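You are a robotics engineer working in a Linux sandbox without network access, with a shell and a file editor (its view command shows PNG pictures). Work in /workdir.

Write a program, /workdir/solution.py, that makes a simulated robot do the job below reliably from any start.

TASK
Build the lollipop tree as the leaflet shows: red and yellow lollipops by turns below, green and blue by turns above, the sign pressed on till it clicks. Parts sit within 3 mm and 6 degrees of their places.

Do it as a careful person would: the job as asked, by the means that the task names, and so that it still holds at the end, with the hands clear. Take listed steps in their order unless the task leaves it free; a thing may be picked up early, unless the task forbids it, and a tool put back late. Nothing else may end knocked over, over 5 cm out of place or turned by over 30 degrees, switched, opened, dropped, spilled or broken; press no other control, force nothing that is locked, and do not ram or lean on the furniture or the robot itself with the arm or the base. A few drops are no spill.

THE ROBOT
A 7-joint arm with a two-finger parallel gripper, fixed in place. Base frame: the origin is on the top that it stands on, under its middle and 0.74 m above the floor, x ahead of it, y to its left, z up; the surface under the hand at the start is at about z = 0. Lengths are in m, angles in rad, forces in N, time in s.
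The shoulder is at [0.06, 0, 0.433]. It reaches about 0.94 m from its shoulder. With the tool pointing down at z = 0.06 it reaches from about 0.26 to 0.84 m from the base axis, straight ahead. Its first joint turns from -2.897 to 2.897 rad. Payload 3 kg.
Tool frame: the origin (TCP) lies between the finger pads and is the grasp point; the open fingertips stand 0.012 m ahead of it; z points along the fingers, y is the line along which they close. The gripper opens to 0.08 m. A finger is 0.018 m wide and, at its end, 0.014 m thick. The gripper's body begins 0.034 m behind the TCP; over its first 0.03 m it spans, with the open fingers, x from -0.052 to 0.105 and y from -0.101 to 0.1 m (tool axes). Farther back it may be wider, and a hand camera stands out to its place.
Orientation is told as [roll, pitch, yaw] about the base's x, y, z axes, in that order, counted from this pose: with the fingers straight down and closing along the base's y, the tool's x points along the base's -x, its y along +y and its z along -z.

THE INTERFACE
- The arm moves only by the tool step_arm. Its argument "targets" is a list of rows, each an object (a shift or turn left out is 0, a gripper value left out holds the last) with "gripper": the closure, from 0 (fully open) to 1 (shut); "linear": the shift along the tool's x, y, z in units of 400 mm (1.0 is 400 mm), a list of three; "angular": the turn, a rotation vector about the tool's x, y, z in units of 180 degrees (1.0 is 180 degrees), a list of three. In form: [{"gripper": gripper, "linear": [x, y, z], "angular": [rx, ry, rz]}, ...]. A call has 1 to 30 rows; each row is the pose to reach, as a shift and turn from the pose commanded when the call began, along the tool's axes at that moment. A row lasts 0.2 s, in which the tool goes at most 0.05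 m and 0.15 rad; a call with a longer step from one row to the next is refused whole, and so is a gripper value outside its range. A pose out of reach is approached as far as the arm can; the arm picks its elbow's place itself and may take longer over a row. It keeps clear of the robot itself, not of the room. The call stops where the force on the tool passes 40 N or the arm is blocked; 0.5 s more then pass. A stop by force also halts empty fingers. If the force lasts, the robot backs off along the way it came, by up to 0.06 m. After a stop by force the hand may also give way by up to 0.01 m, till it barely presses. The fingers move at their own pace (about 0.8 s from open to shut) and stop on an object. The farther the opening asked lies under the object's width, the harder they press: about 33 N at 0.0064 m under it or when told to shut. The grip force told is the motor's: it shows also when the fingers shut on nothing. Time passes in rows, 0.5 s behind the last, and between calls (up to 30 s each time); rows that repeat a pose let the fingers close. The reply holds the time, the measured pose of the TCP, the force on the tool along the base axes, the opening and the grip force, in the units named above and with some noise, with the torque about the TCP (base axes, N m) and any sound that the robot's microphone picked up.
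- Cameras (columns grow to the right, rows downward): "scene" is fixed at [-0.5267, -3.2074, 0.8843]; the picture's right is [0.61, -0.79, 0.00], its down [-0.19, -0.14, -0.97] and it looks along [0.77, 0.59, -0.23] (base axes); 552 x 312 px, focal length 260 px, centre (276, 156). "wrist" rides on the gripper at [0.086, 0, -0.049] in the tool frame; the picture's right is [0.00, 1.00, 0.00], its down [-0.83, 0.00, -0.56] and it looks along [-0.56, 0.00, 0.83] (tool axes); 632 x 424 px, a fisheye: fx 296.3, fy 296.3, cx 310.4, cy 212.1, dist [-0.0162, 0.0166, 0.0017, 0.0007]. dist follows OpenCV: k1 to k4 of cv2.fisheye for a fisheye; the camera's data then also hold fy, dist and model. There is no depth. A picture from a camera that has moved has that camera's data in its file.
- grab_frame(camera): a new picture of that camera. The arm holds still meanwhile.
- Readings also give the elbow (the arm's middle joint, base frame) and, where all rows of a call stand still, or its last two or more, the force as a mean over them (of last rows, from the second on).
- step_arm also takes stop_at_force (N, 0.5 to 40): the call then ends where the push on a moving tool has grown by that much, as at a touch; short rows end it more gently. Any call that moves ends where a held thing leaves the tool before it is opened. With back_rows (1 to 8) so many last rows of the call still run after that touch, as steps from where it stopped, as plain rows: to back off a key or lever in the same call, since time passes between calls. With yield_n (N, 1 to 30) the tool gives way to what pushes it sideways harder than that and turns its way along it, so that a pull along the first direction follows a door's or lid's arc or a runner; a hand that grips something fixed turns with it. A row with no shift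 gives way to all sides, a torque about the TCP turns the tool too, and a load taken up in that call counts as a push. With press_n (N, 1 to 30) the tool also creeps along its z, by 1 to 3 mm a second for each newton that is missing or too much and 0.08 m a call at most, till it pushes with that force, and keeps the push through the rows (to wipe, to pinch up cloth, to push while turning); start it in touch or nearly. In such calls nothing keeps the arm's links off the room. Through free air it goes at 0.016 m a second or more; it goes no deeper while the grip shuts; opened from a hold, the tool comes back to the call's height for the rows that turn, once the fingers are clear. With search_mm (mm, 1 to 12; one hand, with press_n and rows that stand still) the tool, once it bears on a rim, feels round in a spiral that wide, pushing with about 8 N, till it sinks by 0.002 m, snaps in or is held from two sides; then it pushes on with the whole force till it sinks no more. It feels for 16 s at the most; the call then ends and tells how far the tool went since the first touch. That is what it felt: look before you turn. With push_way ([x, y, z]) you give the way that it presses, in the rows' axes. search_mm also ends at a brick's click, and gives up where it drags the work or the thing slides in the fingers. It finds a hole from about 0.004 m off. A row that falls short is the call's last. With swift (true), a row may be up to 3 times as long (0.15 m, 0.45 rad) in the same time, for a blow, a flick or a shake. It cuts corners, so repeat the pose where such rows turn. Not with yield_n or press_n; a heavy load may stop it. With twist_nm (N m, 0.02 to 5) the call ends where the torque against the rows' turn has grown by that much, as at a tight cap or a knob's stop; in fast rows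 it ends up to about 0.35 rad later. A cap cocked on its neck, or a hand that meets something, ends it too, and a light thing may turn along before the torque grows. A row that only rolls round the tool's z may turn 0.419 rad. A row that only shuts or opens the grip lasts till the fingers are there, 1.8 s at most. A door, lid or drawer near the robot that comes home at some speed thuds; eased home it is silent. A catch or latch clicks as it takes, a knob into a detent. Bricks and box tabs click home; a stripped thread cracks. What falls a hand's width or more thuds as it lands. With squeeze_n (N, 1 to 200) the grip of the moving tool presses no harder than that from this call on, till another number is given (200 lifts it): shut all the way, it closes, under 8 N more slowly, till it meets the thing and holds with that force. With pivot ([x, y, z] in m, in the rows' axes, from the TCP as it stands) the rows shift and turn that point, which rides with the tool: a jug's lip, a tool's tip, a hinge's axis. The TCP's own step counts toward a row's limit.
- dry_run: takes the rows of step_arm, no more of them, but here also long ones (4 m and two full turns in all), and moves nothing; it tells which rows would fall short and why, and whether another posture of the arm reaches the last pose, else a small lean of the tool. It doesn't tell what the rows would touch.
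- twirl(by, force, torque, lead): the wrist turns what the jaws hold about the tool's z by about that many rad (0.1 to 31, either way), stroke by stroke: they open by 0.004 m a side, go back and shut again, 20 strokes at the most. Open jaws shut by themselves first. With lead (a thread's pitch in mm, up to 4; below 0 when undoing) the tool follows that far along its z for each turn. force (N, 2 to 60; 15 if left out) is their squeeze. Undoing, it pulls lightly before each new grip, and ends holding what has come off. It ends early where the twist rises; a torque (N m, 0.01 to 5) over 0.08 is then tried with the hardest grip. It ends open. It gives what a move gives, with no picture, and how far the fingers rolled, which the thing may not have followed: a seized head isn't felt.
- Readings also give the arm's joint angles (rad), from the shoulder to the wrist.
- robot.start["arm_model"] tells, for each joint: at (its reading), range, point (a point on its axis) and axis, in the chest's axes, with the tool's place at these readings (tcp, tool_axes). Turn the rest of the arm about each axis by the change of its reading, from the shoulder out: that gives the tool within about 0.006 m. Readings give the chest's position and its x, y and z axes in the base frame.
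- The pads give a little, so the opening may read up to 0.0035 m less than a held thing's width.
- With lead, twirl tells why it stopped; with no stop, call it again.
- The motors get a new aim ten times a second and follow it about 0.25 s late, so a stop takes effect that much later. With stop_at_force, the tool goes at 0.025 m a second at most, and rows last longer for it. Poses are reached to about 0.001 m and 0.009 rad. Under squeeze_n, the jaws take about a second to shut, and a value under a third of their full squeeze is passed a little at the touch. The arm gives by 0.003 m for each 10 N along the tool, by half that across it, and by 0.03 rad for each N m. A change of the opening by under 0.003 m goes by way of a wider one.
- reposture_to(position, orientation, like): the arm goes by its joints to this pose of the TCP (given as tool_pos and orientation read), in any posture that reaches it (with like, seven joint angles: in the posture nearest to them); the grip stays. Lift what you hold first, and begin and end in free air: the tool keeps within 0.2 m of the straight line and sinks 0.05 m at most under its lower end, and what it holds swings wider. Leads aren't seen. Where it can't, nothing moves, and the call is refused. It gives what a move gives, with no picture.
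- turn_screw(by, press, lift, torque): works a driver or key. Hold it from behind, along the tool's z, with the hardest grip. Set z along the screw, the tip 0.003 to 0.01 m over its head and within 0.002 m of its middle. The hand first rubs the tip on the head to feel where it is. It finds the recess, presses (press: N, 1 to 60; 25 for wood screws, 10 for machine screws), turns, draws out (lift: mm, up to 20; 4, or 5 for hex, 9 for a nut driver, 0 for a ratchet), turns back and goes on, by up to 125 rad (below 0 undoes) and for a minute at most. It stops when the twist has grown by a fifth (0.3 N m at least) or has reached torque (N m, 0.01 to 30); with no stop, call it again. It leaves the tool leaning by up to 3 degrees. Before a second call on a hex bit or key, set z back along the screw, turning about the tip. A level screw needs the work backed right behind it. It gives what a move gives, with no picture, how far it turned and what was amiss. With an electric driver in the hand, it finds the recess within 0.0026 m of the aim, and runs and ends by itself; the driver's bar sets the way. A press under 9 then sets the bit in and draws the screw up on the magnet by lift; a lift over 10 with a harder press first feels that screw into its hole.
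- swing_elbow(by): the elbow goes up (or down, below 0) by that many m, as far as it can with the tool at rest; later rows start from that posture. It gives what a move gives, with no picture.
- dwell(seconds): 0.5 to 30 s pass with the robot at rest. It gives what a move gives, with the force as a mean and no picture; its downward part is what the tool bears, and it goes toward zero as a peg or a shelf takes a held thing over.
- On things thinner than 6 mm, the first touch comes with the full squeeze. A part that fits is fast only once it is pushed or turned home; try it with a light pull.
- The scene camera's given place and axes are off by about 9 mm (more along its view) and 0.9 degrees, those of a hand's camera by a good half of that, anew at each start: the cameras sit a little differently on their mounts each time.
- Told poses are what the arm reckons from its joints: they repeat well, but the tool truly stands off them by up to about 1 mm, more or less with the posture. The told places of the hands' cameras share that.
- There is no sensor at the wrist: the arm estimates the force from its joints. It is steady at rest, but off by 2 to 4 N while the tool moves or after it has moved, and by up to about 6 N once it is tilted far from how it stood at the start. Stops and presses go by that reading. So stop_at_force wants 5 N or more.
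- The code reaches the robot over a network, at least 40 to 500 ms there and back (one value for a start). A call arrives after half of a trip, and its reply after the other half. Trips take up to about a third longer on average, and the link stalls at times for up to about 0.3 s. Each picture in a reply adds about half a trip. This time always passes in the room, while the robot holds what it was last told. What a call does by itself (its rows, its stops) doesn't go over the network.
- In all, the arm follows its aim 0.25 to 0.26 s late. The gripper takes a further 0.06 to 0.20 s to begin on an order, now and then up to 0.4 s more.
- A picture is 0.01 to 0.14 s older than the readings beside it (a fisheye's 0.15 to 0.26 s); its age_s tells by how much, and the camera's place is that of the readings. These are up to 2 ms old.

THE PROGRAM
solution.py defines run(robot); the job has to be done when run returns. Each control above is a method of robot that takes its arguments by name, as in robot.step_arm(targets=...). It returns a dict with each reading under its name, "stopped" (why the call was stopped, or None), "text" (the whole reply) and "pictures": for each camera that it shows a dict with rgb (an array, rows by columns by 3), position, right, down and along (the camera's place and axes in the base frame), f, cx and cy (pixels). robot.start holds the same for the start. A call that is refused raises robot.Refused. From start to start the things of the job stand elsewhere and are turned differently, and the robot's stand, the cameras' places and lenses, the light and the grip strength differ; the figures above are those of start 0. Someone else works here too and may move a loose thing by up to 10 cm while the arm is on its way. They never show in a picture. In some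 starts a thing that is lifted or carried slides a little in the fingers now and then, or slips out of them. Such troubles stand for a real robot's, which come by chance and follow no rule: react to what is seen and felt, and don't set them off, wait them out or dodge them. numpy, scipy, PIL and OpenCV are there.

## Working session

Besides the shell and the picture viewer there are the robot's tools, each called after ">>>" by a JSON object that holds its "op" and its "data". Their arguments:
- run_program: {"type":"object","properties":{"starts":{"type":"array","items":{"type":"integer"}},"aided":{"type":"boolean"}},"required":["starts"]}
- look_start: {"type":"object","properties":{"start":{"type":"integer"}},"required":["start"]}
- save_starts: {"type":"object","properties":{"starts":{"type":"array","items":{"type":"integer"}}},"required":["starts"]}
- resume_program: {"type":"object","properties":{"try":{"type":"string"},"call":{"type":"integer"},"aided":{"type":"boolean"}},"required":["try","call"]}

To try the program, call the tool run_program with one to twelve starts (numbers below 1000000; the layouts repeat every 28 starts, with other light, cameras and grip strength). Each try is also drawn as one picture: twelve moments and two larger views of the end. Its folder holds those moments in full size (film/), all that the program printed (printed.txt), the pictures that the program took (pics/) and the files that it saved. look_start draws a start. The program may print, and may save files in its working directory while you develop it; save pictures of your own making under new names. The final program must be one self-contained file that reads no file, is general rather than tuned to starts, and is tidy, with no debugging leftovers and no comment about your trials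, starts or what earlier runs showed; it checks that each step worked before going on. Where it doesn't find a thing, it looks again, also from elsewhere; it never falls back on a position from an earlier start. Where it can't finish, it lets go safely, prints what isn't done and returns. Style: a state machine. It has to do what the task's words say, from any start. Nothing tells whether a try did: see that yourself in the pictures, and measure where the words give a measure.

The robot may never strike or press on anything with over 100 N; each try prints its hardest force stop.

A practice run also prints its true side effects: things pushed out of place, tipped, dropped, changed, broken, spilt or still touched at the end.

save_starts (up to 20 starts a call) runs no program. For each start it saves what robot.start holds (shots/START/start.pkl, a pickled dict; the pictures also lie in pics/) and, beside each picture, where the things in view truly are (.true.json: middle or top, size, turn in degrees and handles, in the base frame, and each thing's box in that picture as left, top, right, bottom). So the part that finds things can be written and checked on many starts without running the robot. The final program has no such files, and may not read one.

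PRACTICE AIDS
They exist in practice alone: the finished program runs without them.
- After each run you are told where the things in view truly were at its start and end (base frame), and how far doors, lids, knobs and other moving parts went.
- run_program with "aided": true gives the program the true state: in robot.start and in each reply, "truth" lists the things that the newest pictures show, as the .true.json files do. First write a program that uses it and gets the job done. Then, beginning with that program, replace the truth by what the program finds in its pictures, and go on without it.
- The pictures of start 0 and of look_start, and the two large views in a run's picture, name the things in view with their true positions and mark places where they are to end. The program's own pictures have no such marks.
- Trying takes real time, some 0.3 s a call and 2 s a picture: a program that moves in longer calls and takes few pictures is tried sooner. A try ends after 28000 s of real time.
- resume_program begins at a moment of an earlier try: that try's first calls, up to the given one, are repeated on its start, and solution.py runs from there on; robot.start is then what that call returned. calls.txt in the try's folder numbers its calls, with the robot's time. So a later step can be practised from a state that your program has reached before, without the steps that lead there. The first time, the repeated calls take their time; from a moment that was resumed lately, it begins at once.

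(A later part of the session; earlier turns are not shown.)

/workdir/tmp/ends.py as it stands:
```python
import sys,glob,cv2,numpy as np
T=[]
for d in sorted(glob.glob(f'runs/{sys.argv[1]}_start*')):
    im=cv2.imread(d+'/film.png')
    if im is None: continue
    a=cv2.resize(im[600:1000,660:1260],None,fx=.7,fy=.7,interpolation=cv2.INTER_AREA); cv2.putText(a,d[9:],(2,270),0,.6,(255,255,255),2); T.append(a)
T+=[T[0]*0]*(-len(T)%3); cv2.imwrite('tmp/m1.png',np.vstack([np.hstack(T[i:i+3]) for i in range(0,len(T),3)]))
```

View /workdir/tmp/m1.png

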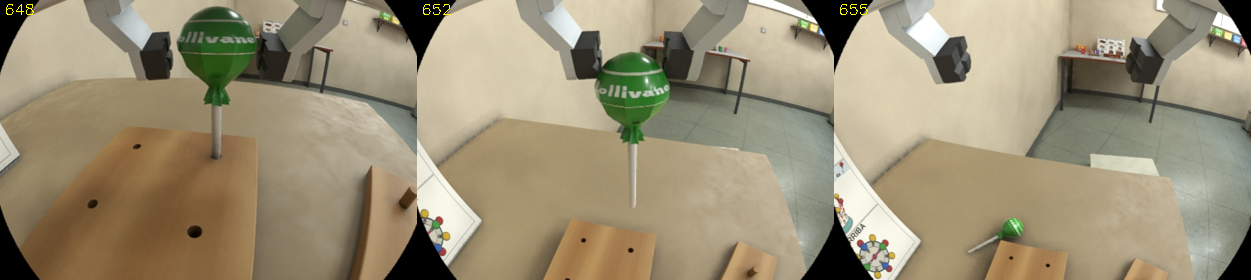

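```bash
cd /workdir; ls; wc -l src/*; cat build.sh mk.sh; python3 tmp/ends.py 032
```

```text
allplan.sh
build.sh
core.py
core_026.py
core_028.py
core_029.py
core_030.py
core_031.py
core_032.py
data
dev.py
e1.py
e2.py
e3.py
e4.py
e5.py
ed.py
exp_drop.py
exp_head.py
exp_sv.py
geomfit.py
harness.py
lay.py
lib0.py
lib1.py
mk.sh
mkheld.py
mkworld.py
pics
rec.py
runs
shots
show.py
snap.py
solution.py
src
src_bak_026
src_bak_028
src_bak_029
src_bak_030
src_bak_031
src_bak_032
src_bak_ctx
start0
t_a.py
t_b.py
t_cal.py
t_d2.py
t_d3.py
t_d4.py
t_d5.py
t_d6.py
t_d7.py
t_d8.py
t_d9.py
t_diag.py
t_dims.py
t_down.py
t_drops.py
t_find.py
t_g.py
t_g2.py
t_g3.py
t_g4.py
t_gauge.py
t_gauge2.py
t_gold.py
t_held.py
t_held2.py
t_leaf.py
t_leaf0.py
t_lol.py
t_ly.py
t_ly2.py
t_ly3.py
t_ly4.py
t_odd.py
t_one.py
t_ord.py
t_ord2.py
t_plan.py
t_prof.py
t_reg.py
t_rep.py
t_s4.py
t_seek.py
t_sg.py
t_slips.py
t_sp.py
t_stock.py
t_t.py
t_tab.py
t_tight.py
t_tight2.py
t_tight3.py
t_unused.py
t_v.py
t_wood.py
t_x.py
t_x2.py
t_y.py
tmp
tools_montage.py
worlds
    15 src/00_head.py
    88 src/10_geometry.py
    77 src/20_kinematics.py
   224 src/25_shapes.py
   110 src/26_kit.py
    35 src/27_hand.py
   105 src/30_camera.py
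   201 src/35_fit.py
   199 src/40_find.py
   143 src/45_tree.py
   102 src/50_arm.py
   200 src/55_plan.py
   176 src/57_grips.py
   268 src/60_bench.py
   391 src/70_job.py
  2334 total
#!/bin/bash
cd /workdir
python3 - <<'PY'
import glob
open('core.py','w').write('\n\n'.join(open(f).read() for f in sorted(glob.glob('src/*.py'))))
PY
#!/bin/bash
# mk.sh [run call [state]] ; EXP=file adds an experiment(job)
cd /workdir; ./build.sh; cat core.py harness.py $EXP > solution.py
if [ -n "$1" ]; then echo "_RESUME = ('$1', $2${3:+, '$3'})" >> solution.py; fi
python3 -c "import solution"
```

```bash
cd /workdir; cat src/60_bench*
```

```text
# ---------------------------------------------------------------- the bench

CHART_REACH = 0.75
TRAVEL_HEIGHT, HIGH_TRAVEL = 0.33, 0.42
MOST_COST = 15


def nearest_views(point, views, most=8):
    shown = [view for view in views if view.shows(point[None])[0]] or views
    return sorted(shown, key=lambda view: norm(view.pose.p - point))[:most]


class Bench:
    """What stands on the table, as last seen, and the ways between these things."""

    def __init__(self, kinematics):
        self.kinematics, self.tree, self.table = kinematics, None, None
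        self.loose, self.holders, self.leaflet, self.walls, self.spots = [], [], [], [], []
        self.carton = NO_BEADS
        self.failed_routes, self.mirages = [], []

    def parts(self, but=None):
        on_tree = self.tree.parts() if self.tree else []
        return [part for part in on_tree + self.loose + self.holders + self.leaflet if part is not but]

    def obstacles(self, pole=True, but=None):
        beads = np.vstack([ROBOT_BEADS, self.carton] + [part.beads() for part in self.parts(but)])
        beads = beads if pole else beads[norm((beads[:, :3] - self.tree.guide.pose.p) * FLAT) > 0.002]
        return Obstacles(beads, self.walls + [slab for part in self.parts() for slab in part.slabs()])

    # ---- seeing

    def calibrate(self, views, place):
        """Solves the camera's seat and colour from views of the foot and the tiers, and finds the table
        and the wall behind it. Tells whether the foot is truly at that place."""
        rig, parts = views[0].rig, [Part(FOOT, upright(place))]
        fit(parts, views, reaches=(12, 8, 5, 3), calibrate=True)
        rig.gains = table_gains(views, parts[0])
        if likeness(parts[0], views, within=2.0) < 0.4:
            rig.error, rig.gains = np.zeros(6), None
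            return False
        self.tree, self.table = Tree(parts[0]), table_frame(Chart(views, place, CHART_REACH), place)
        self.walls = [Slab(self.table @ Pose(p=(TABLE_DEPTH + 2, 0, 0)), (2, 2, 2))]
        chart = Chart(views, place, CHART_REACH, self.table)
        for shape in TIER_PAINTS:
            parts += [part for score, part in self.standing(shape, chart)[:1] if score > 0.6]
            fit(parts, views, reaches=(4, 3, 2, 2), calibrate=True)
        return True

    def standing(self, shape, chart):
        """What may be parts of this shape that stand as they were laid out: (likeness, part), best first."""
        others, found = self.tree.parts() + self.leaflet, []
        reaches, least = ((8, 5, 3, 2), 0.7) if shape in SEATS else ((4, 3, 2, 2), 0.25)
        for place in standing_places(shape, chart):
            head, score = best_fit(shape.head, [upright(place, yaw) for yaw in shape.spins()],
                                   nearest_views(place, chart.views), others, reaches=reaches, within=1.8)
            found += [(score, Part(shape, head.pose))] if score > least else []
        return sorted(found, key=lambda entry: -entry[0])

    def fallen(self, shape, chart, known):
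        """Like standing, for parts other than the known ones that have come down anyhow or have stuck on the pole."""
        others, found = self.tree.parts() + self.leaflet, []
        for place in fallen_places(shape, chart):
            if all(norm(part.middle() - place) > 0.02 for part in known + others):
                found.append(fallen_part(shape, place, nearest_views(place, chart.views), others))
        if shape in self.tree.unstacked()[:1]:
            poses = [upright(self.tree.seat(shape).p * FLAT + z * UP, yaw) for yaw in shape.spins()
                     for z in np.arange(POLE_TOP - 0.004, SEATS[shape], -0.012)]
            found.append(best_fit(shape, poses, nearest_views(poses[0].p, chart.views), others, ANYHOW, within=1.5))
        return [(score, Part(shape, part.pose, astray=True)) for part, score in found
                if score > 0.45 and exposure(part, nearest_views(part.middle(), chart.views), others) > 0.4]

    def refind(self, part, views):
        """The loose part as these near views show it, and how well they bear it out, above all the last."""
        others = self.parts(but=part)
        shape, spread = part.shape.head, STANDING
        if part.astray:
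            shape, spread = part.shape, LYING if part.pose.R[2, 1] > 0.5 else ANYHOW
        found, score = best_fit(shape, [part.pose], views, others, spread)
        if score < 0.8:
            spun = [part.pose @ upright((0, 0, 0), spin) for spin in shape.spins()]
            other, better = (fallen_part(shape, part.middle(), views, others) if part.astray
                             else best_fit(shape, spun, views, others, spread))
            found = other if better > score + 0.1 else found
        head = Part(shape.head, found.pose)
        return found, np.mean([likeness(head, some, others, within=3.0) for some in (views, views[-1:])])

    def plausible(self, part):
        """Whether the part is not known already, no print on leaflet or carton, and not often sought in vain."""
        printed = Obstacles(self.carton, [slab for sheet in self.leaflet for slab in sheet.slabs()])
        middle, known = part.middle(), [other.middle() for other in self.tree.parts() + self.loose]
        return (all(norm(place - middle) > 0.02 for place in known)
                and printed.from_points(middle) > 0.007 and part.bottom() > -0.008
                and sum(norm(place - middle) < 0.02 for place in self.mirages) < 3)

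    def note_holders(self, shape, contents):
        """Locates blocks or the peg board by what stands in them. Emptied ones are taken to stay put."""
        parts = [part for part in self.loose if part.shape in contents and not part.astray]
        while holder := holder_under(shape, parts, self.holders):
            self.holders = [old for old in self.holders if old.shape is not shape
                            or norm(old.pose.p - holder.pose.p) > 0.11] + [holder]
            parts = [part for part in parts if norm((part.pose.p - holder.pose.p) * FLAT) > 0.07]

    def note_leaflet(self, chart):
        poses = [sheet.pose for sheet in self.leaflet] + leaflet_poses(chart)
        if poses:
            sheet, score = best_fit(LEAFLET, poses, chart.views, reaches=(20, 10, 5, 3))
            self.leaflet = [sheet] if score > 0.3 or not self.leaflet else self.leaflet

    def take_stock(self, views, load, clicked):
        """Reads the whole table from the views; tells whether the tree was found."""
        chart = Chart(views, self.table([0.3, 0, 0]), CHART_REACH, self.table)
        if not self.tree.locate(chart, clicked):
            return False
        self.note_leaflet(chart)
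        self.carton = carton_beads(chart, self.tree.guide.pose.p)
        self.loose, found, counts = [], [], self.tree.lacking()
        if load:
            counts[load.shape] = counts.get(load.shape, 1) - 1
        for shape, count in counts.items():
            standing = self.standing(shape, chart)
            sure = [part for score, part in standing if score > 0.75]
            found += standing + (self.fallen(shape, chart, sure) if len(sure) < count else [])
        for _, part in sorted(found, key=lambda entry: -entry[0] + 0.1 * entry[1].astray):
            if counts[part.shape] and self.plausible(part):
                self.loose.append(part)
                counts[part.shape] -= 1
        self.note_holders(BLOCK, LOLLIPOPS.values())
        self.note_holders(BOARD, (SPACER, SIGN))
        self.spots = free_spots(chart, self.obstacles())
        return True

    # ---- planning

    def outlook_place(self, place):
        """The place nearest to this one over which the hand is well within reach and away from the wall."""
        place = place - max(self.table.inverse()(place)[0] - TABLE_DEPTH + 0.25, 0) * self.table.R[:, 0]
        return SHOULDER * FLAT + unit(outwards(place)) * np.clip(norm(outwards(place)), 0.3, 0.68)

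    def stations(self, poses, gap, load):
        """Those of the poses that the arm takes with ease and with room about it, each with its posture."""
        if not poses:
            return []
        postures, reached = self.kinematics.inverse(poses)
        obstacles = self.obstacles()
        rooms = np.minimum(room_at(poses, gap, load, obstacles, TRAVEL_ROOM / 2),
                           link_room(self.kinematics, postures, obstacles))
        easy = reached & (rooms > 0.9) & (self.kinematics.strain(postures) < 3)
        return list(itertools.compress(zip(poses, postures), easy))

    def travel(self, start, goal, gap, load):
        """A load is carried low, so that it would not fall far."""
        height = HIGH_TRAVEL if load and not self.leaflet else 0.15 if load else TRAVEL_HEIGHT
        return travel_plan(self.kinematics, start, goal, height, gap, load, self.obstacles())

    def best(self, routes, gap, obstacles):
        """Routes like one that has failed cost more; after two failures they are a last resort."""
        for route in routes:
            route.cost += sum(route.resembles(failed) for failed in self.failed_routes) ** 4
        return best_route(self.kinematics, routes, gap, obstacles) if routes else None

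    def way_home(self, load, grip, socket):
        return self.best(home_routes(self.tree, load, socket), grip.opening, self.obstacles(pole=bool(socket)))

    def lies_well(self, part, obstacles):
        """Whether the part lies in the open, and so that it can't roll off the table's edge."""
        (_, _, low), (girth, _, high) = part.shape.box[0]
        ends = part.pose(along_axis(low, high, 3))
        return (self.table.inverse()(ends[0])[0] > 0.11
                and obstacles.from_points(ends[:, None] + along_axis(0, 0.12, 4)).min() > girth + 0.01)

    def way_down(self, load, grip, most_lean):
        """The way to set the load down where it is most easily taken up again, even if it turns a little."""
        routes = [route for spot in self.spots for route in rest_routes(load, spot, most_lean)]
        obstacles = self.obstacles()
        retakes, ease = [retake_route(route) for route in routes], np.zeros(len(routes))
        roomy = np.flatnonzero(hand_room([way.contact.shifted(0.003 * UP) for way in retakes], 0.05, obstacles) > 0.7)
        for k, strain, _ in trace(self.kinematics, [retakes[k] for k in roomy], 0.0, obstacles):
            ease[roomy[k]] = 1 / (1 + strain)
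        ease *= ndimage.uniform_filter1d(ease.reshape(-1, len(FULL_TURN[::2])), 5, mode='wrap').ravel()
        for route, share in zip(routes, ease):
            route.cost = 6 * (1 - np.sqrt(abs(share)))
        routes = [route for route in routes if self.lies_well(route.choice, obstacles)]
        return self.best(sorted(routes, key=lambda route: route.cost)[:200], grip.opening, obstacles)

    def way_to(self, part, routes, obstacles):
        """The best of these routes to a part. For one that lies, all ways out are weighed as well."""
        if not routes:
            return None
        gap = routes[0].choice[0].opening
        if not part.stands():
            roomy = hand_room([route.contact for route in routes], gap, obstacles) > LEAST_ROOM
            routes = [pick_route(part, *route.choice[:3], *way_out) for route in itertools.compress(routes, roomy)
                      for way_out in EXITS]
            others = self.obstacles(but=part)
            for route in routes:
                route.cost += 3 * snags(part, route, others)
        return self.best(routes, gap, obstacles)

    def way_to_take(self, parts, socket):
        """Of parts that are alike, the one that is best taken, and the route to it. Unless it is to be
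        put ASIDE, it is taken in such a way that it can go on to its place."""
        best, least, obstacles = None, MOST_COST, self.obstacles()
        for grip, lean in takes(parts[0], socket) if parts else ():
            cost = grip.cost(lean)
            if cost + 0.2 >= least:
                break
            picks = [(part, self.way_to(part, pick_routes(part, grip, lean), obstacles)) for part in parts]
            part, route = min(picks, key=lambda pick: pick[1].cost if pick[1] else np.inf)
            cost += route.cost if route else np.inf
            if socket is not ASIDE and cost < least:
                home = self.way_home(Part(part.shape, grip.tool(0.0, lean).inverse()), grip, socket)
                cost += home.cost if home else np.inf
            if cost < least:
                best, least = (part, route, socket), cost
        return best

    def wanted(self):
        """What the tree wants next. For each colour, a socket is kept for last that would also take a
        lollipop picked up from the table."""
        wanted = self.tree.wanted()
        for shape in LOLLIPOPS.values():
            grip, = LYING_GRIPS[shape]
            load = Part(shape, grip.tool(0.0, (1.0, 0.0)).inverse())
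            easy = (socket for other, socket in wanted[::-1] if other is shape and self.way_home(load, grip, socket))
            last = shape, next(easy, None)
            wanted.sort(key=lambda entry: entry == last)
        return wanted

    def tight_way(self, part):
        """A plan to get a part out of a tight place, and aside."""
        obstacles = self.obstacles()
        routes = [route for take in takes(part, ASIDE) for route in pick_routes(part, *take)]
        routes.sort(key=lambda route: -hand_room([route.contact], route.choice[0].opening, obstacles)[0])
        routes = [self.way_to(part, [wriggled(part, route, obstacles)], obstacles) for route in routes[:40]]
        route = min(filter(None, routes), key=lambda route: route.cost + route.choice[0].short / 0.01, default=None)
        return (part, route, ASIDE) if route and route.cost < MOST_COST else None

    def clearances(self, part, wanted):
        """Yields plans to take away what stands next to the part: onto the tree if it is wanted there, else
        aside. A lollipop on the tree counts as loose then."""
        planted = {self.tree.lollipop(*entry): entry[0] for entry in self.tree.filled.items()}
        gaps = {other: norm((other.middle() - part.middle()) * FLAT) for other in [*self.loose, *planted]
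                if other is not part and other.stands()}
        for other in [other for other in sorted(gaps, key=gaps.get)[:4] if gaps[other] < 0.13]:
            sockets = [socket for shape, socket in wanted if shape is other.shape and other not in planted]
            yield from (self.way_to_take([other], socket) for socket in sockets[:1])
            plan = self.way_to_take([other], ASIDE)
            if plan and other in planted:
                del self.tree.filled[planted[other]]
                self.loose.append(other)
            yield plan

    def plans(self):
        """Yields ways to go on: (part, route to it, socket) or None. Parts that are astray come first, while
        the choice of sockets and the room are widest, be it only to lay them down better."""
        wanted = self.wanted()
        awkward = [part for part in self.loose if not (part.stands() or self.lies_well(part, self.obstacles(but=part)))]
        due = [part for part in self.loose if part.shape in dict(wanted) and part not in awkward]
        for part in awkward + [part for part in due if part.astray]:
            yield from (self.way_to_take([part], socket) for shape, socket in wanted if shape is part.shape)
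            yield self.way_to_take([part], ASIDE)
            yield self.tight_way(part)
            yield from self.clearances(part, wanted)
        for shape, socket in wanted:
            yield self.way_to_take([part for part in due if part.shape is shape and not part.astray], socket)
        for part in due:
            yield from self.clearances(part, wanted)
```

View /workdir/tmp/m1.png

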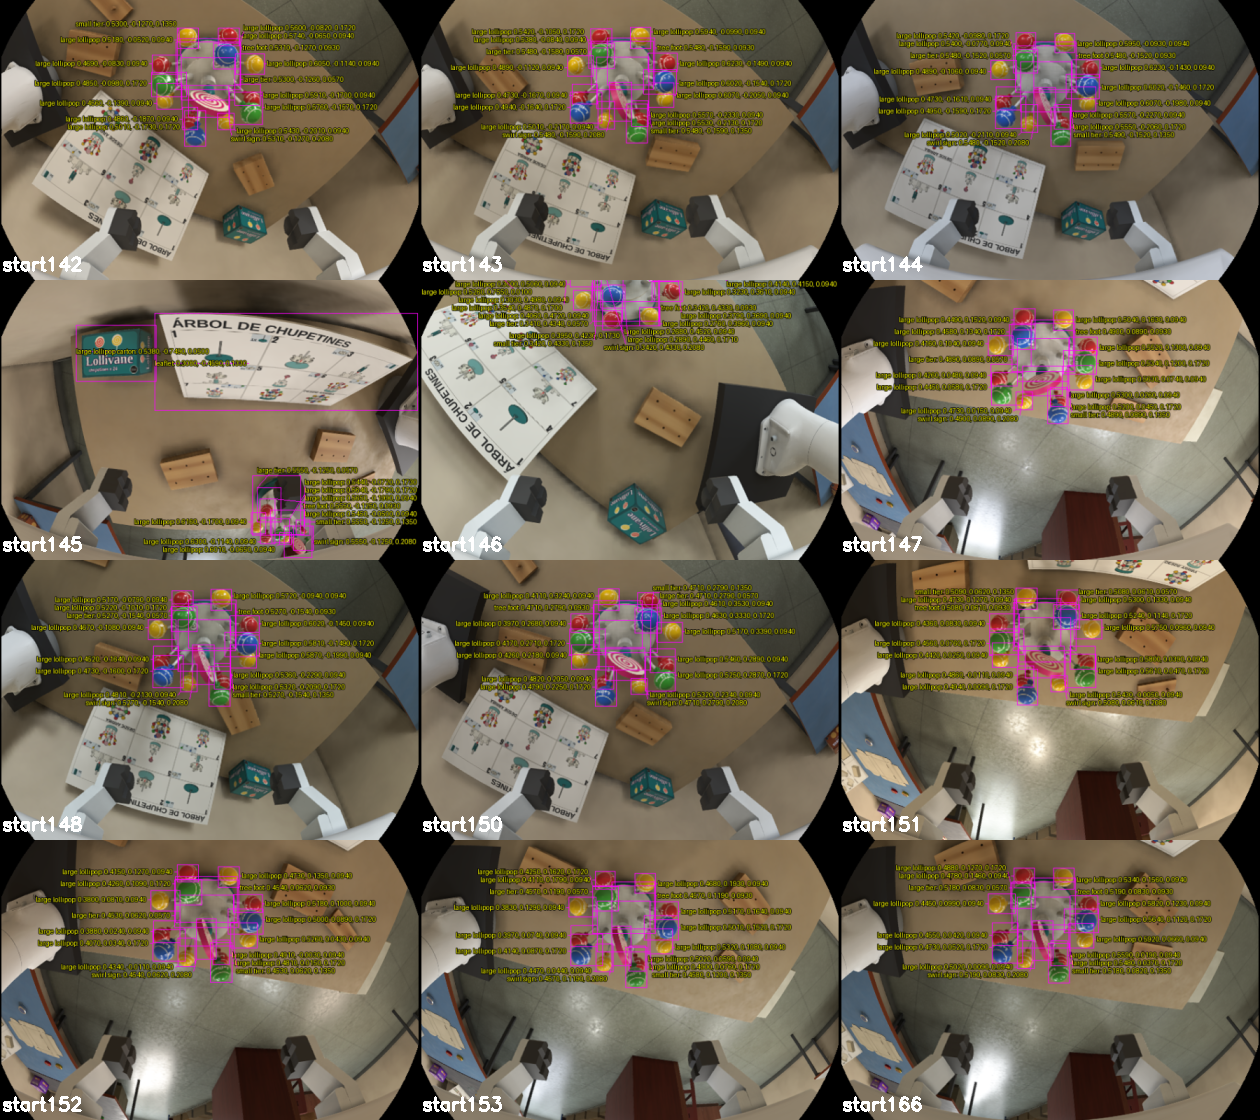

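```bash
cd /workdir; cat src/70_job*
```

```text
# ---------------------------------------------------------------- the job

TOUCH, BUMP = 6.0, 12.0
MOST_SETBACKS, MOST_MISSES = 24, 7
AIMS = 0.0013 * np.array([(0, 0, 0), (0, 0, 0), (1, 0, 0), (-1, 0, 0), (0, 1, 0), (0, -1, 0), (2, 0, 0), (-2, 0, 0)])
FEELERS = 0.0018 * np.array(sorted(((x + y % 2 / 2, 0.87 * y, 0) for y in (-1, 0, 1) for x in range(-3, 4 - abs(y))),
                                   key=lambda step: np.hypot(step[0], 1.5 * step[1])))
SIDES = (-1.55, 0.0, 1.55, 3.1)


def high_outlooks(place, sides=SIDES):
    yaws = bearing(outwards(place)) + np.array(sides)
    return [Pose(tool_axes(yaw, -0.3), place * FLAT - 0.08 * heading(yaw) + 0.41 * UP) for yaw in yaws]


def low_outlooks(place, height, sides=SIDES):
    yaws = bearing(outwards(place)) + np.array(sides[::-1])
    return [Pose(tool_axes(yaw), place * FLAT - 0.02 * heading(yaw) + height * UP) for yaw in yaws]


def table_rounds(table):
    """Rounds of outlooks from one end of the table to the other: along its middle, its front and its back."""
    rows = [[table([depth, side, 0]) for side in (-0.45, -0.22, 0.22, 0.45)] for depth in (0.28, 0.12, 0.44)]
    return [[pose for place in row if norm(outwards(place)) > 0.25 for pose in high_outlooks(place, SIDES[:3])]
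            for row in rows]


def backdrop_outlooks(spots, here):
    """Poses in which the load is seen against the bare table, in light from one side and another."""
    spots = sorted(spots[:BACKDROPS], key=lambda spot: norm(spot - here))
    views = [(spot, bearing(outwards(spot)) + side, height) for height in (0.19, 0.28) for spot in spots
             for side in (0, 1.3, -1.3, 2.8)]
    return [Pose(tool_axes(yaw), spot - 0.07 * heading(yaw) + height * UP) for spot, yaw, height in views]


class Setback(Exception):
    """A step has not worked. The places that it names have to be looked at again."""

    def __init__(self, reason, *places):
        super().__init__(reason)
        self.places = list(places)


def require(condition, reason, *places):
    if not condition:
        raise Setback(reason, *places)


class Job:
    """The state machine: each state is a method that returns the next one. A setback in any of
    them leads to `recover`."""

    def __init__(self, robot):
        self.arm = Arm(robot)
        self.bench = Bench(self.arm.kinematics)
        self.views, self.rounds, self.doubtful, self.way_back = [], [], [], []
        self.part = self.grip = self.socket = self.pick = self.route = self.load_view = None
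        self.built, self.setbacks, self.misses, self.pole_seen = 0, 0, 0, False

    def run(self, state):
        while state != self.finish and self.setbacks < MOST_SETBACKS:
            try:
                state = state()
            except (Setback, ValueError, IndexError) as trouble:
                print(trouble)
                self.doubtful += getattr(trouble, 'places', [])
                self.setbacks, state = self.setbacks + 1, self.recover
        self.finish()

    # ---- moves that the states share

    def go(self, posture):
        """Travels to the posture. Where no way shows from a low place, the hand is first raised with care."""
        arm = self.arm
        while not (postures := self.bench.travel(arm.posture, posture, arm.gap, arm.load)):
            if arm.pose.p[2] > 0.3 or not arm.move(arm.pose.shifted(0.06 * UP), step=0.01, stop_at_force=BUMP):
                return False
        return arm.travel(postures)

    def advance(self, pose):
        """Goes on to the pose with care, and notes the way back."""
        self.way_back.insert(0, self.arm.pose)
        require(self.arm.move(pose, step=0.01, rest=1, stop_at_force=BUMP), 'The hand did not get through.')

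    def views_from(self, poses):
        """Yields a view from each of the poses that can be reached."""
        arm = self.arm
        for pose, posture in self.bench.stations(poses, arm.gap, arm.load):
            if self.go(posture):
                arm.move(pose)
                yield arm.look(learn_seat=not self.bench.tree)
            require(not arm.load or self.holding(), 'The part has left the fingers.')

    def retreat(self):
        self.arm.move(*self.way_back, step=0.01)
        self.way_back = []

    def holding(self):
        return self.arm.gap > self.grip.width / 2

    def push(self, beyond, force):
        """Goes in along the route, at most that far beyond its end, till the force is met. Tells how
        far short of the end it stopped."""
        arm, end = self.arm, self.route.contact
        way = unit(end.p - self.route.near.p)
        arm.move(end.shifted(beyond * way), step=0.002, stop_at_force=force)
        require(self.holding(), 'The part has left the fingers.')
        return (end.p - arm.pose.p) @ way

    def feel_onto_pole(self, beyond):
        """Pushes lightly along the route. Where the load's rim meets the pole's end, it is raised and tried
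        a little to the side, most widely along the camera's view. Tells how far short of the end it stopped."""
        arm, planned = self.arm, self.route
        self.way_back.insert(0, arm.pose)
        for shift in upright((0, 0, 0), bearing(planned.near.R[:, 0]))(FEELERS):
            self.route = planned.shifted(shift)
            if shift.any():
                arm.move(arm.pose.shifted(0.003 * UP), self.route.near.shifted(-0.004 * UP))
            short = self.push(beyond, TOUCH)
            if (arm.pose @ arm.load.pose).p[2] < POLE_TOP - 0.003:
                return short
        self.misses += 2
        raise Setback(f'The {arm.load.shape.name} did not go onto the pole.')

    def go_aside(self):
        """Takes the load to a free spot, or else to where it came from."""
        ways = (self.bench.way_down(self.arm.load, self.grip, most_lean) for most_lean in (0.75, 0.35, 0.0))
        self.route = next(filter(None, ways), self.pick)
        return self.go(self.route.posture) and self.holding()

    def let_go(self):
        """Lowers the load till it touches, and opens the fingers."""
        arm, top = self.arm, self.arm.pose
        height = Part(arm.load.shape, top @ arm.load.pose).bottom()
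        arm.move(top.shifted((0.012 - height) * UP), step=0.01, stop_at_force=BUMP)
        arm.move(arm.pose.shifted(-0.012 * UP * (not arm.stopped)), step=0.002, stop_at_force=TOUCH)
        arm.set_gap(self.grip.opening)
        arm.load = None
        self.doubtful.append(arm.pose.p)
        arm.move(arm.pose @ BACK_OFF, top, step=0.02)

    # ---- states: taking stock

    def seek_foot(self):
        """Looks about from where the hand is till the foot shows, and then at the foot from all sides."""
        views, here = [self.arm.look()], self.arm.pose.p
        for side in SIDES + SIDES:
            for guess in standing_places(FOOT, Chart(views, 0.4 * heading(0.0), 0.8))[:1]:
                self.views = list(self.views_from(high_outlooks(guess)))
                views += self.views
                for place in standing_places(FOOT, Chart(self.views or views, guess, 0.25))[:1]:
                    self.views += self.views_from(low_outlooks(place, 0.27))
                    if len(self.views) > 3 and self.bench.calibrate(self.views, place):
                        self.rounds = table_rounds(self.bench.table)
                        return self.take_stock
            views += self.views_from([Pose(tool_axes(bearing(here) + side), here * FLAT + HIGH_TRAVEL * UP)])
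        return self.finish

    def survey(self):
        """Starts afresh with views of the tree and of the places in doubt."""
        bench, tree = self.bench, self.bench.tree.guide.pose.p
        if not self.arm.load:
            self.arm.set_gap(FULL_GAP)
        places = [bench.outlook_place(place) for place in self.doubtful[-1:] if norm((place - tree) * FLAT) > 0.12]
        outlooks = [pose for place in places for pose in low_outlooks(place, TRAVEL_HEIGHT, SIDES[:3])]
        self.rounds = [outlooks + high_outlooks(tree) + low_outlooks(tree, TRAVEL_HEIGHT), *table_rounds(bench.table)]
        self.views, self.doubtful = [self.arm.look()], []
        return self.search

    def search(self):
        """Adds the next round of views. When none is left, all that has been given up gets a new chance."""
        if not self.rounds:
            self.setbacks += MOST_SETBACKS // 3
            self.bench.failed_routes, self.bench.mirages = [], []
            raise Setback('What is needed next is not to be seen or not to be reached.')
        self.views += self.views_from([pose.shifted(0.07 * UP * bool(self.arm.load)) for pose in self.rounds.pop(0)])
        return self.take_stock if len(self.views) > 3 else self.search

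    def take_stock(self):
        if not self.bench.take_stock(self.views, self.arm.load, self.arm.heard_click()):
            return self.search
        return self.gauge if self.arm.load else self.choose

    def choose(self):
        """Picks the next part. Without one, the table is looked over before the job is ended."""
        built = len(self.bench.tree.parts())
        if built > self.built:
            self.built, self.setbacks, self.bench.mirages = built, 0, []
        plan = next(filter(None, self.bench.plans()), None)
        if plan:
            self.part, self.route, self.socket = plan
            self.grip, self.views = self.route.choice[0], []
            return self.approach
        if not self.views:
            return self.survey
        return self.search if self.bench.tree.wanted() else self.finish

    # ---- states: taking a part

    def approach(self):
        """Brings the open fingers round the part, and finds it anew at each stage."""
        arm, part, views = self.arm, self.part, []
        planned, opening = self.route.contact, self.grip.opening
        if arm.gap > opening + 0.003:
            arm.set_gap(opening)
        require(self.go(self.route.posture), 'The way to the part was barred.')
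        require(abs(arm.gap - opening) < 0.0015 or arm.set_gap(opening), 'The fingers did not open.')
        for stage in ('hover', 'near', 'contact'):
            self.advance(getattr(self.route, stage))
            views.append(arm.look())
            found, score = self.bench.refind(part, views)
            if score < 0.35:
                self.bench.mirages.append(part.middle())
                raise Setback(f'The {part.shape.name} is not where it was.', part.middle())
            part.pose = found.pose
            route = pick_route(part, *self.route.choice)
            distance, angle = planned.gap_to(route.contact)
            if distance > 0.012 or angle > 0.25:
                return self.replan
            self.route = route
        self.load_view = views[-1]
        return self.grasp

    def replan(self):
        """Chooses anew, since the part does not lie as the route to it took for granted."""
        self.retreat()
        self.bench.failed_routes.append(self.route)
        self.setbacks += 1
        return self.choose

    def grasp(self):
        arm, part, route, grip = self.arm, self.part, self.route, self.grip
        arm.set_gap(0.0)
        if abs(arm.gap - grip.width) > 0.004:
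            arm.set_gap(grip.opening)
            raise Setback(f'The grip on the {part.shape.name} missed.', part.middle())
        turned = upright((0, 0, 0), grip.askew(route.choice[1]))
        arm.load = Part(part.shape, arm.pose.inverse() @ part.pose @ turned)
        self.bench.loose.remove(part)
        self.pick, self.misses = route, 0
        lifted_off = arm.move(route.off, step=0.01, stop_at_force=BUMP)
        arm.move(route.hover, rest=1)
        route.posture, self.way_back = arm.posture, []
        require(lifted_off and self.holding(), f'The {part.shape.name} was not lifted.')
        return self.lay_down if self.socket is ASIDE else self.gauge

    def gauge(self):
        """Measures how the part sits in the fingers, before changing backgrounds till two measures agree."""
        arm, load, measures = self.arm, self.arm.load, []
        outlooks = backdrop_outlooks(self.bench.spots, arm.pose.p)[self.misses // 2 % 3::3]
        for view in itertools.chain([arm.look()], itertools.islice(self.views_from(outlooks), 6)):
            require(self.holding(), 'The part has left the fingers.')
            moved = has_moved(load, self.load_view, view)
            found = gauged(load, view, moved)
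            settled = found and borne_out(found, measures + [load] * (not moved))
            if settled:
                arm.load, self.load_view, self.views = settled, view, []
                return self.carry
            measures += [found] * bool(found)
        self.misses += 2
        raise Setback(f'The {load.shape.name} is not clearly seen in the fingers.')

    def carry(self):
        load = self.arm.load
        sockets = [socket for shape, socket in self.bench.tree.wanted() if shape is load.shape]
        for self.socket in sorted(sockets, key=lambda socket: socket != self.socket):
            route = self.bench.way_home(load, self.grip, self.socket)
            if route:
                self.route = route
                require(self.go(route.posture), 'The way to the tree was cut short.')
                return self.align
        return self.lay_down

    def lay_down(self):
        """Sets down a part that can't go to its place as it is held, to take it up anew."""
        require(self.go_aside(), 'The way to a free spot was cut short.')
        self.let_go()
        self.setbacks += 1
        return self.survey

    # ---- states: putting a part on

    def align(self):
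        """Brings the part just before its place, finding the tree anew at each stage."""
        arm, tree, load = self.arm, self.bench.tree, self.arm.load
        guide = tree.part(self.socket[0]) if self.socket else tree.guide
        aimed = Part(load.shape, load.pose.shifted(AIMS[self.misses % len(AIMS)]))
        for stage in ('hover', 'near', 'near', 'near'):
            self.advance(getattr(self.route, stage))
            view = arm.look()
            require(self.holding() and (self.setbacks % 4 == 3 or not has_moved(load, self.load_view, view)),
                    f'The {load.shape.name} has slid in the fingers.')
            self.pole_seen = tree.track(guide, [view])
            require(self.pole_seen is not False, 'The tree is not where it was.', guide.pose.p)
            self.route = home_route(tree, aimed, self.socket, self.route.choice)
            if norm((arm.pose @ load.pose).p - (self.route.near @ load.pose).p) < 0.0008:
                break
        self.misses += 1
        self.advance(self.route.near)
        return self.plant if self.socket else self.press_on if load.shape is SIGN else self.thread

    def thread(self):
        """Slides a tier or the spacer down the pole. Where the load hid the tree, the pole has to come through."""
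        arm, name = self.arm, self.arm.load.shape.name
        require(self.feel_onto_pole(0.0) < 0.003 or self.push(0.0, BUMP) < 0.02, f'The {name} is stuck on the pole.')
        if not self.pole_seen:
            top = arm.load.pose @ Pose(p=arm.load.shape.holes[0].centre + 0.002 * UP)
            share, _ = support(Part(POLE_END, top), [arm.look().of_load()], within=3.0)
            require(share > 0.5, f'The pole does not come through the {name}.', arm.pose.p)
        return self.release

    def press_on(self):
        """Presses the sign on till it clicks."""
        self.feel_onto_pole(0.006)
        for force in (2 * TOUCH, 3 * TOUCH):
            if self.arm.heard_click() or self.push(0.006, force) > 0.01:
                break
        require(self.arm.heard_click(), 'The sign has not clicked.')
        return self.release

    def plant(self):
        """Pushes the stick to the bottom of its socket, and by it turns the tier into line."""
        arm, tree = self.arm, self.bench.tree
        self.way_back.insert(0, arm.pose)
        require(abs(self.push(0.007, TOUCH)) < 0.004, 'The stick did not meet the bottom of its socket.')
        tier = tree.part(self.socket[0])
        tree.track(tier, [arm.look()])
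        twist = np.clip(tree.twist(self.socket), -0.2, 0.2)
        if abs(twist) > 0.04:
            pole, eased = upright(tier.pose.p), arm.pose.shifted(0.002 * (arm.pose @ arm.load.pose).axis)
            turns = [pole @ upright((0, 0, 0), angle) @ pole.inverse() for angle in np.linspace(0, twist, 5)]
            if arm.move(*[motion @ eased for motion in turns], stop_at_force=BUMP):
                tier.pose = turns[-1] @ tier.pose
        return self.release

    def release(self):
        arm = self.arm
        hover = arm.pose @ self.route.contact.inverse() @ self.route.hover
        self.part.pose = arm.pose @ arm.load.pose
        require(arm.set_gap(self.grip.opening), 'The fingers did not open.')
        arm.load, self.way_back = None, [hover]
        require(arm.move(arm.pose @ BACK_OFF, hover, step=0.02, rest=1), 'The hand did not come clear.')
        self.way_back = []
        return self.check

    def check(self):
        """Makes sure that the part has stayed in its place."""
        tree, shape, views = self.bench.tree, self.part.shape, [self.arm.look()]
        if self.socket:
            in_order = tree.track(tree.part(self.socket[0]), views) is not False
            placed = in_order and tree.fill(self.socket, shape.paint, views)
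        else:
            placed = (shape is not SIGN or self.arm.heard_click()) and tree.take_on(shape, self.part.pose.yaw, views)
        require(placed, f'The {shape.name} is not seen in its place.', self.part.pose.p)
        return self.choose

    # ---- states: trouble and the end

    def recover(self):
        """Goes back the way that the hand came, and decides what has to be seen again."""
        arm = self.arm
        self.bench.failed_routes += [self.route] * bool(self.route)
        if arm.load and not self.holding():
            print(f'The {arm.load.shape.name} has slipped out of the fingers.')
            arm.load = None
            self.doubtful.append(arm.pose.p)
        self.retreat()
        if not self.bench.tree:
            return self.seek_foot
        if arm.load and (self.misses >= MOST_MISSES or self.socket is ASIDE):
            return self.lay_down
        return self.survey if self.doubtful or not arm.load or self.setbacks % 3 == 0 else self.gauge

    def finish(self):
        arm, tree = self.arm, self.bench.tree
        self.retreat()
        if arm.load and self.holding():
            self.go_aside()
            self.let_go()
        arm.travel([arm.posture, lifted(arm.kinematics, arm.posture, HIGH_TRAVEL)])
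        if not tree:
            print('Not done: the foot of the tree was not found.')
        elif tree.lacking():
            print('Not on the tree: ' + ', '.join(f'{count} x {shape.name}' for shape, count in tree.lacking().items()))
        else:
            print('The tree is built.')


def run(robot):
    job = Job(robot)
    job.run(job.seek_foot)
```

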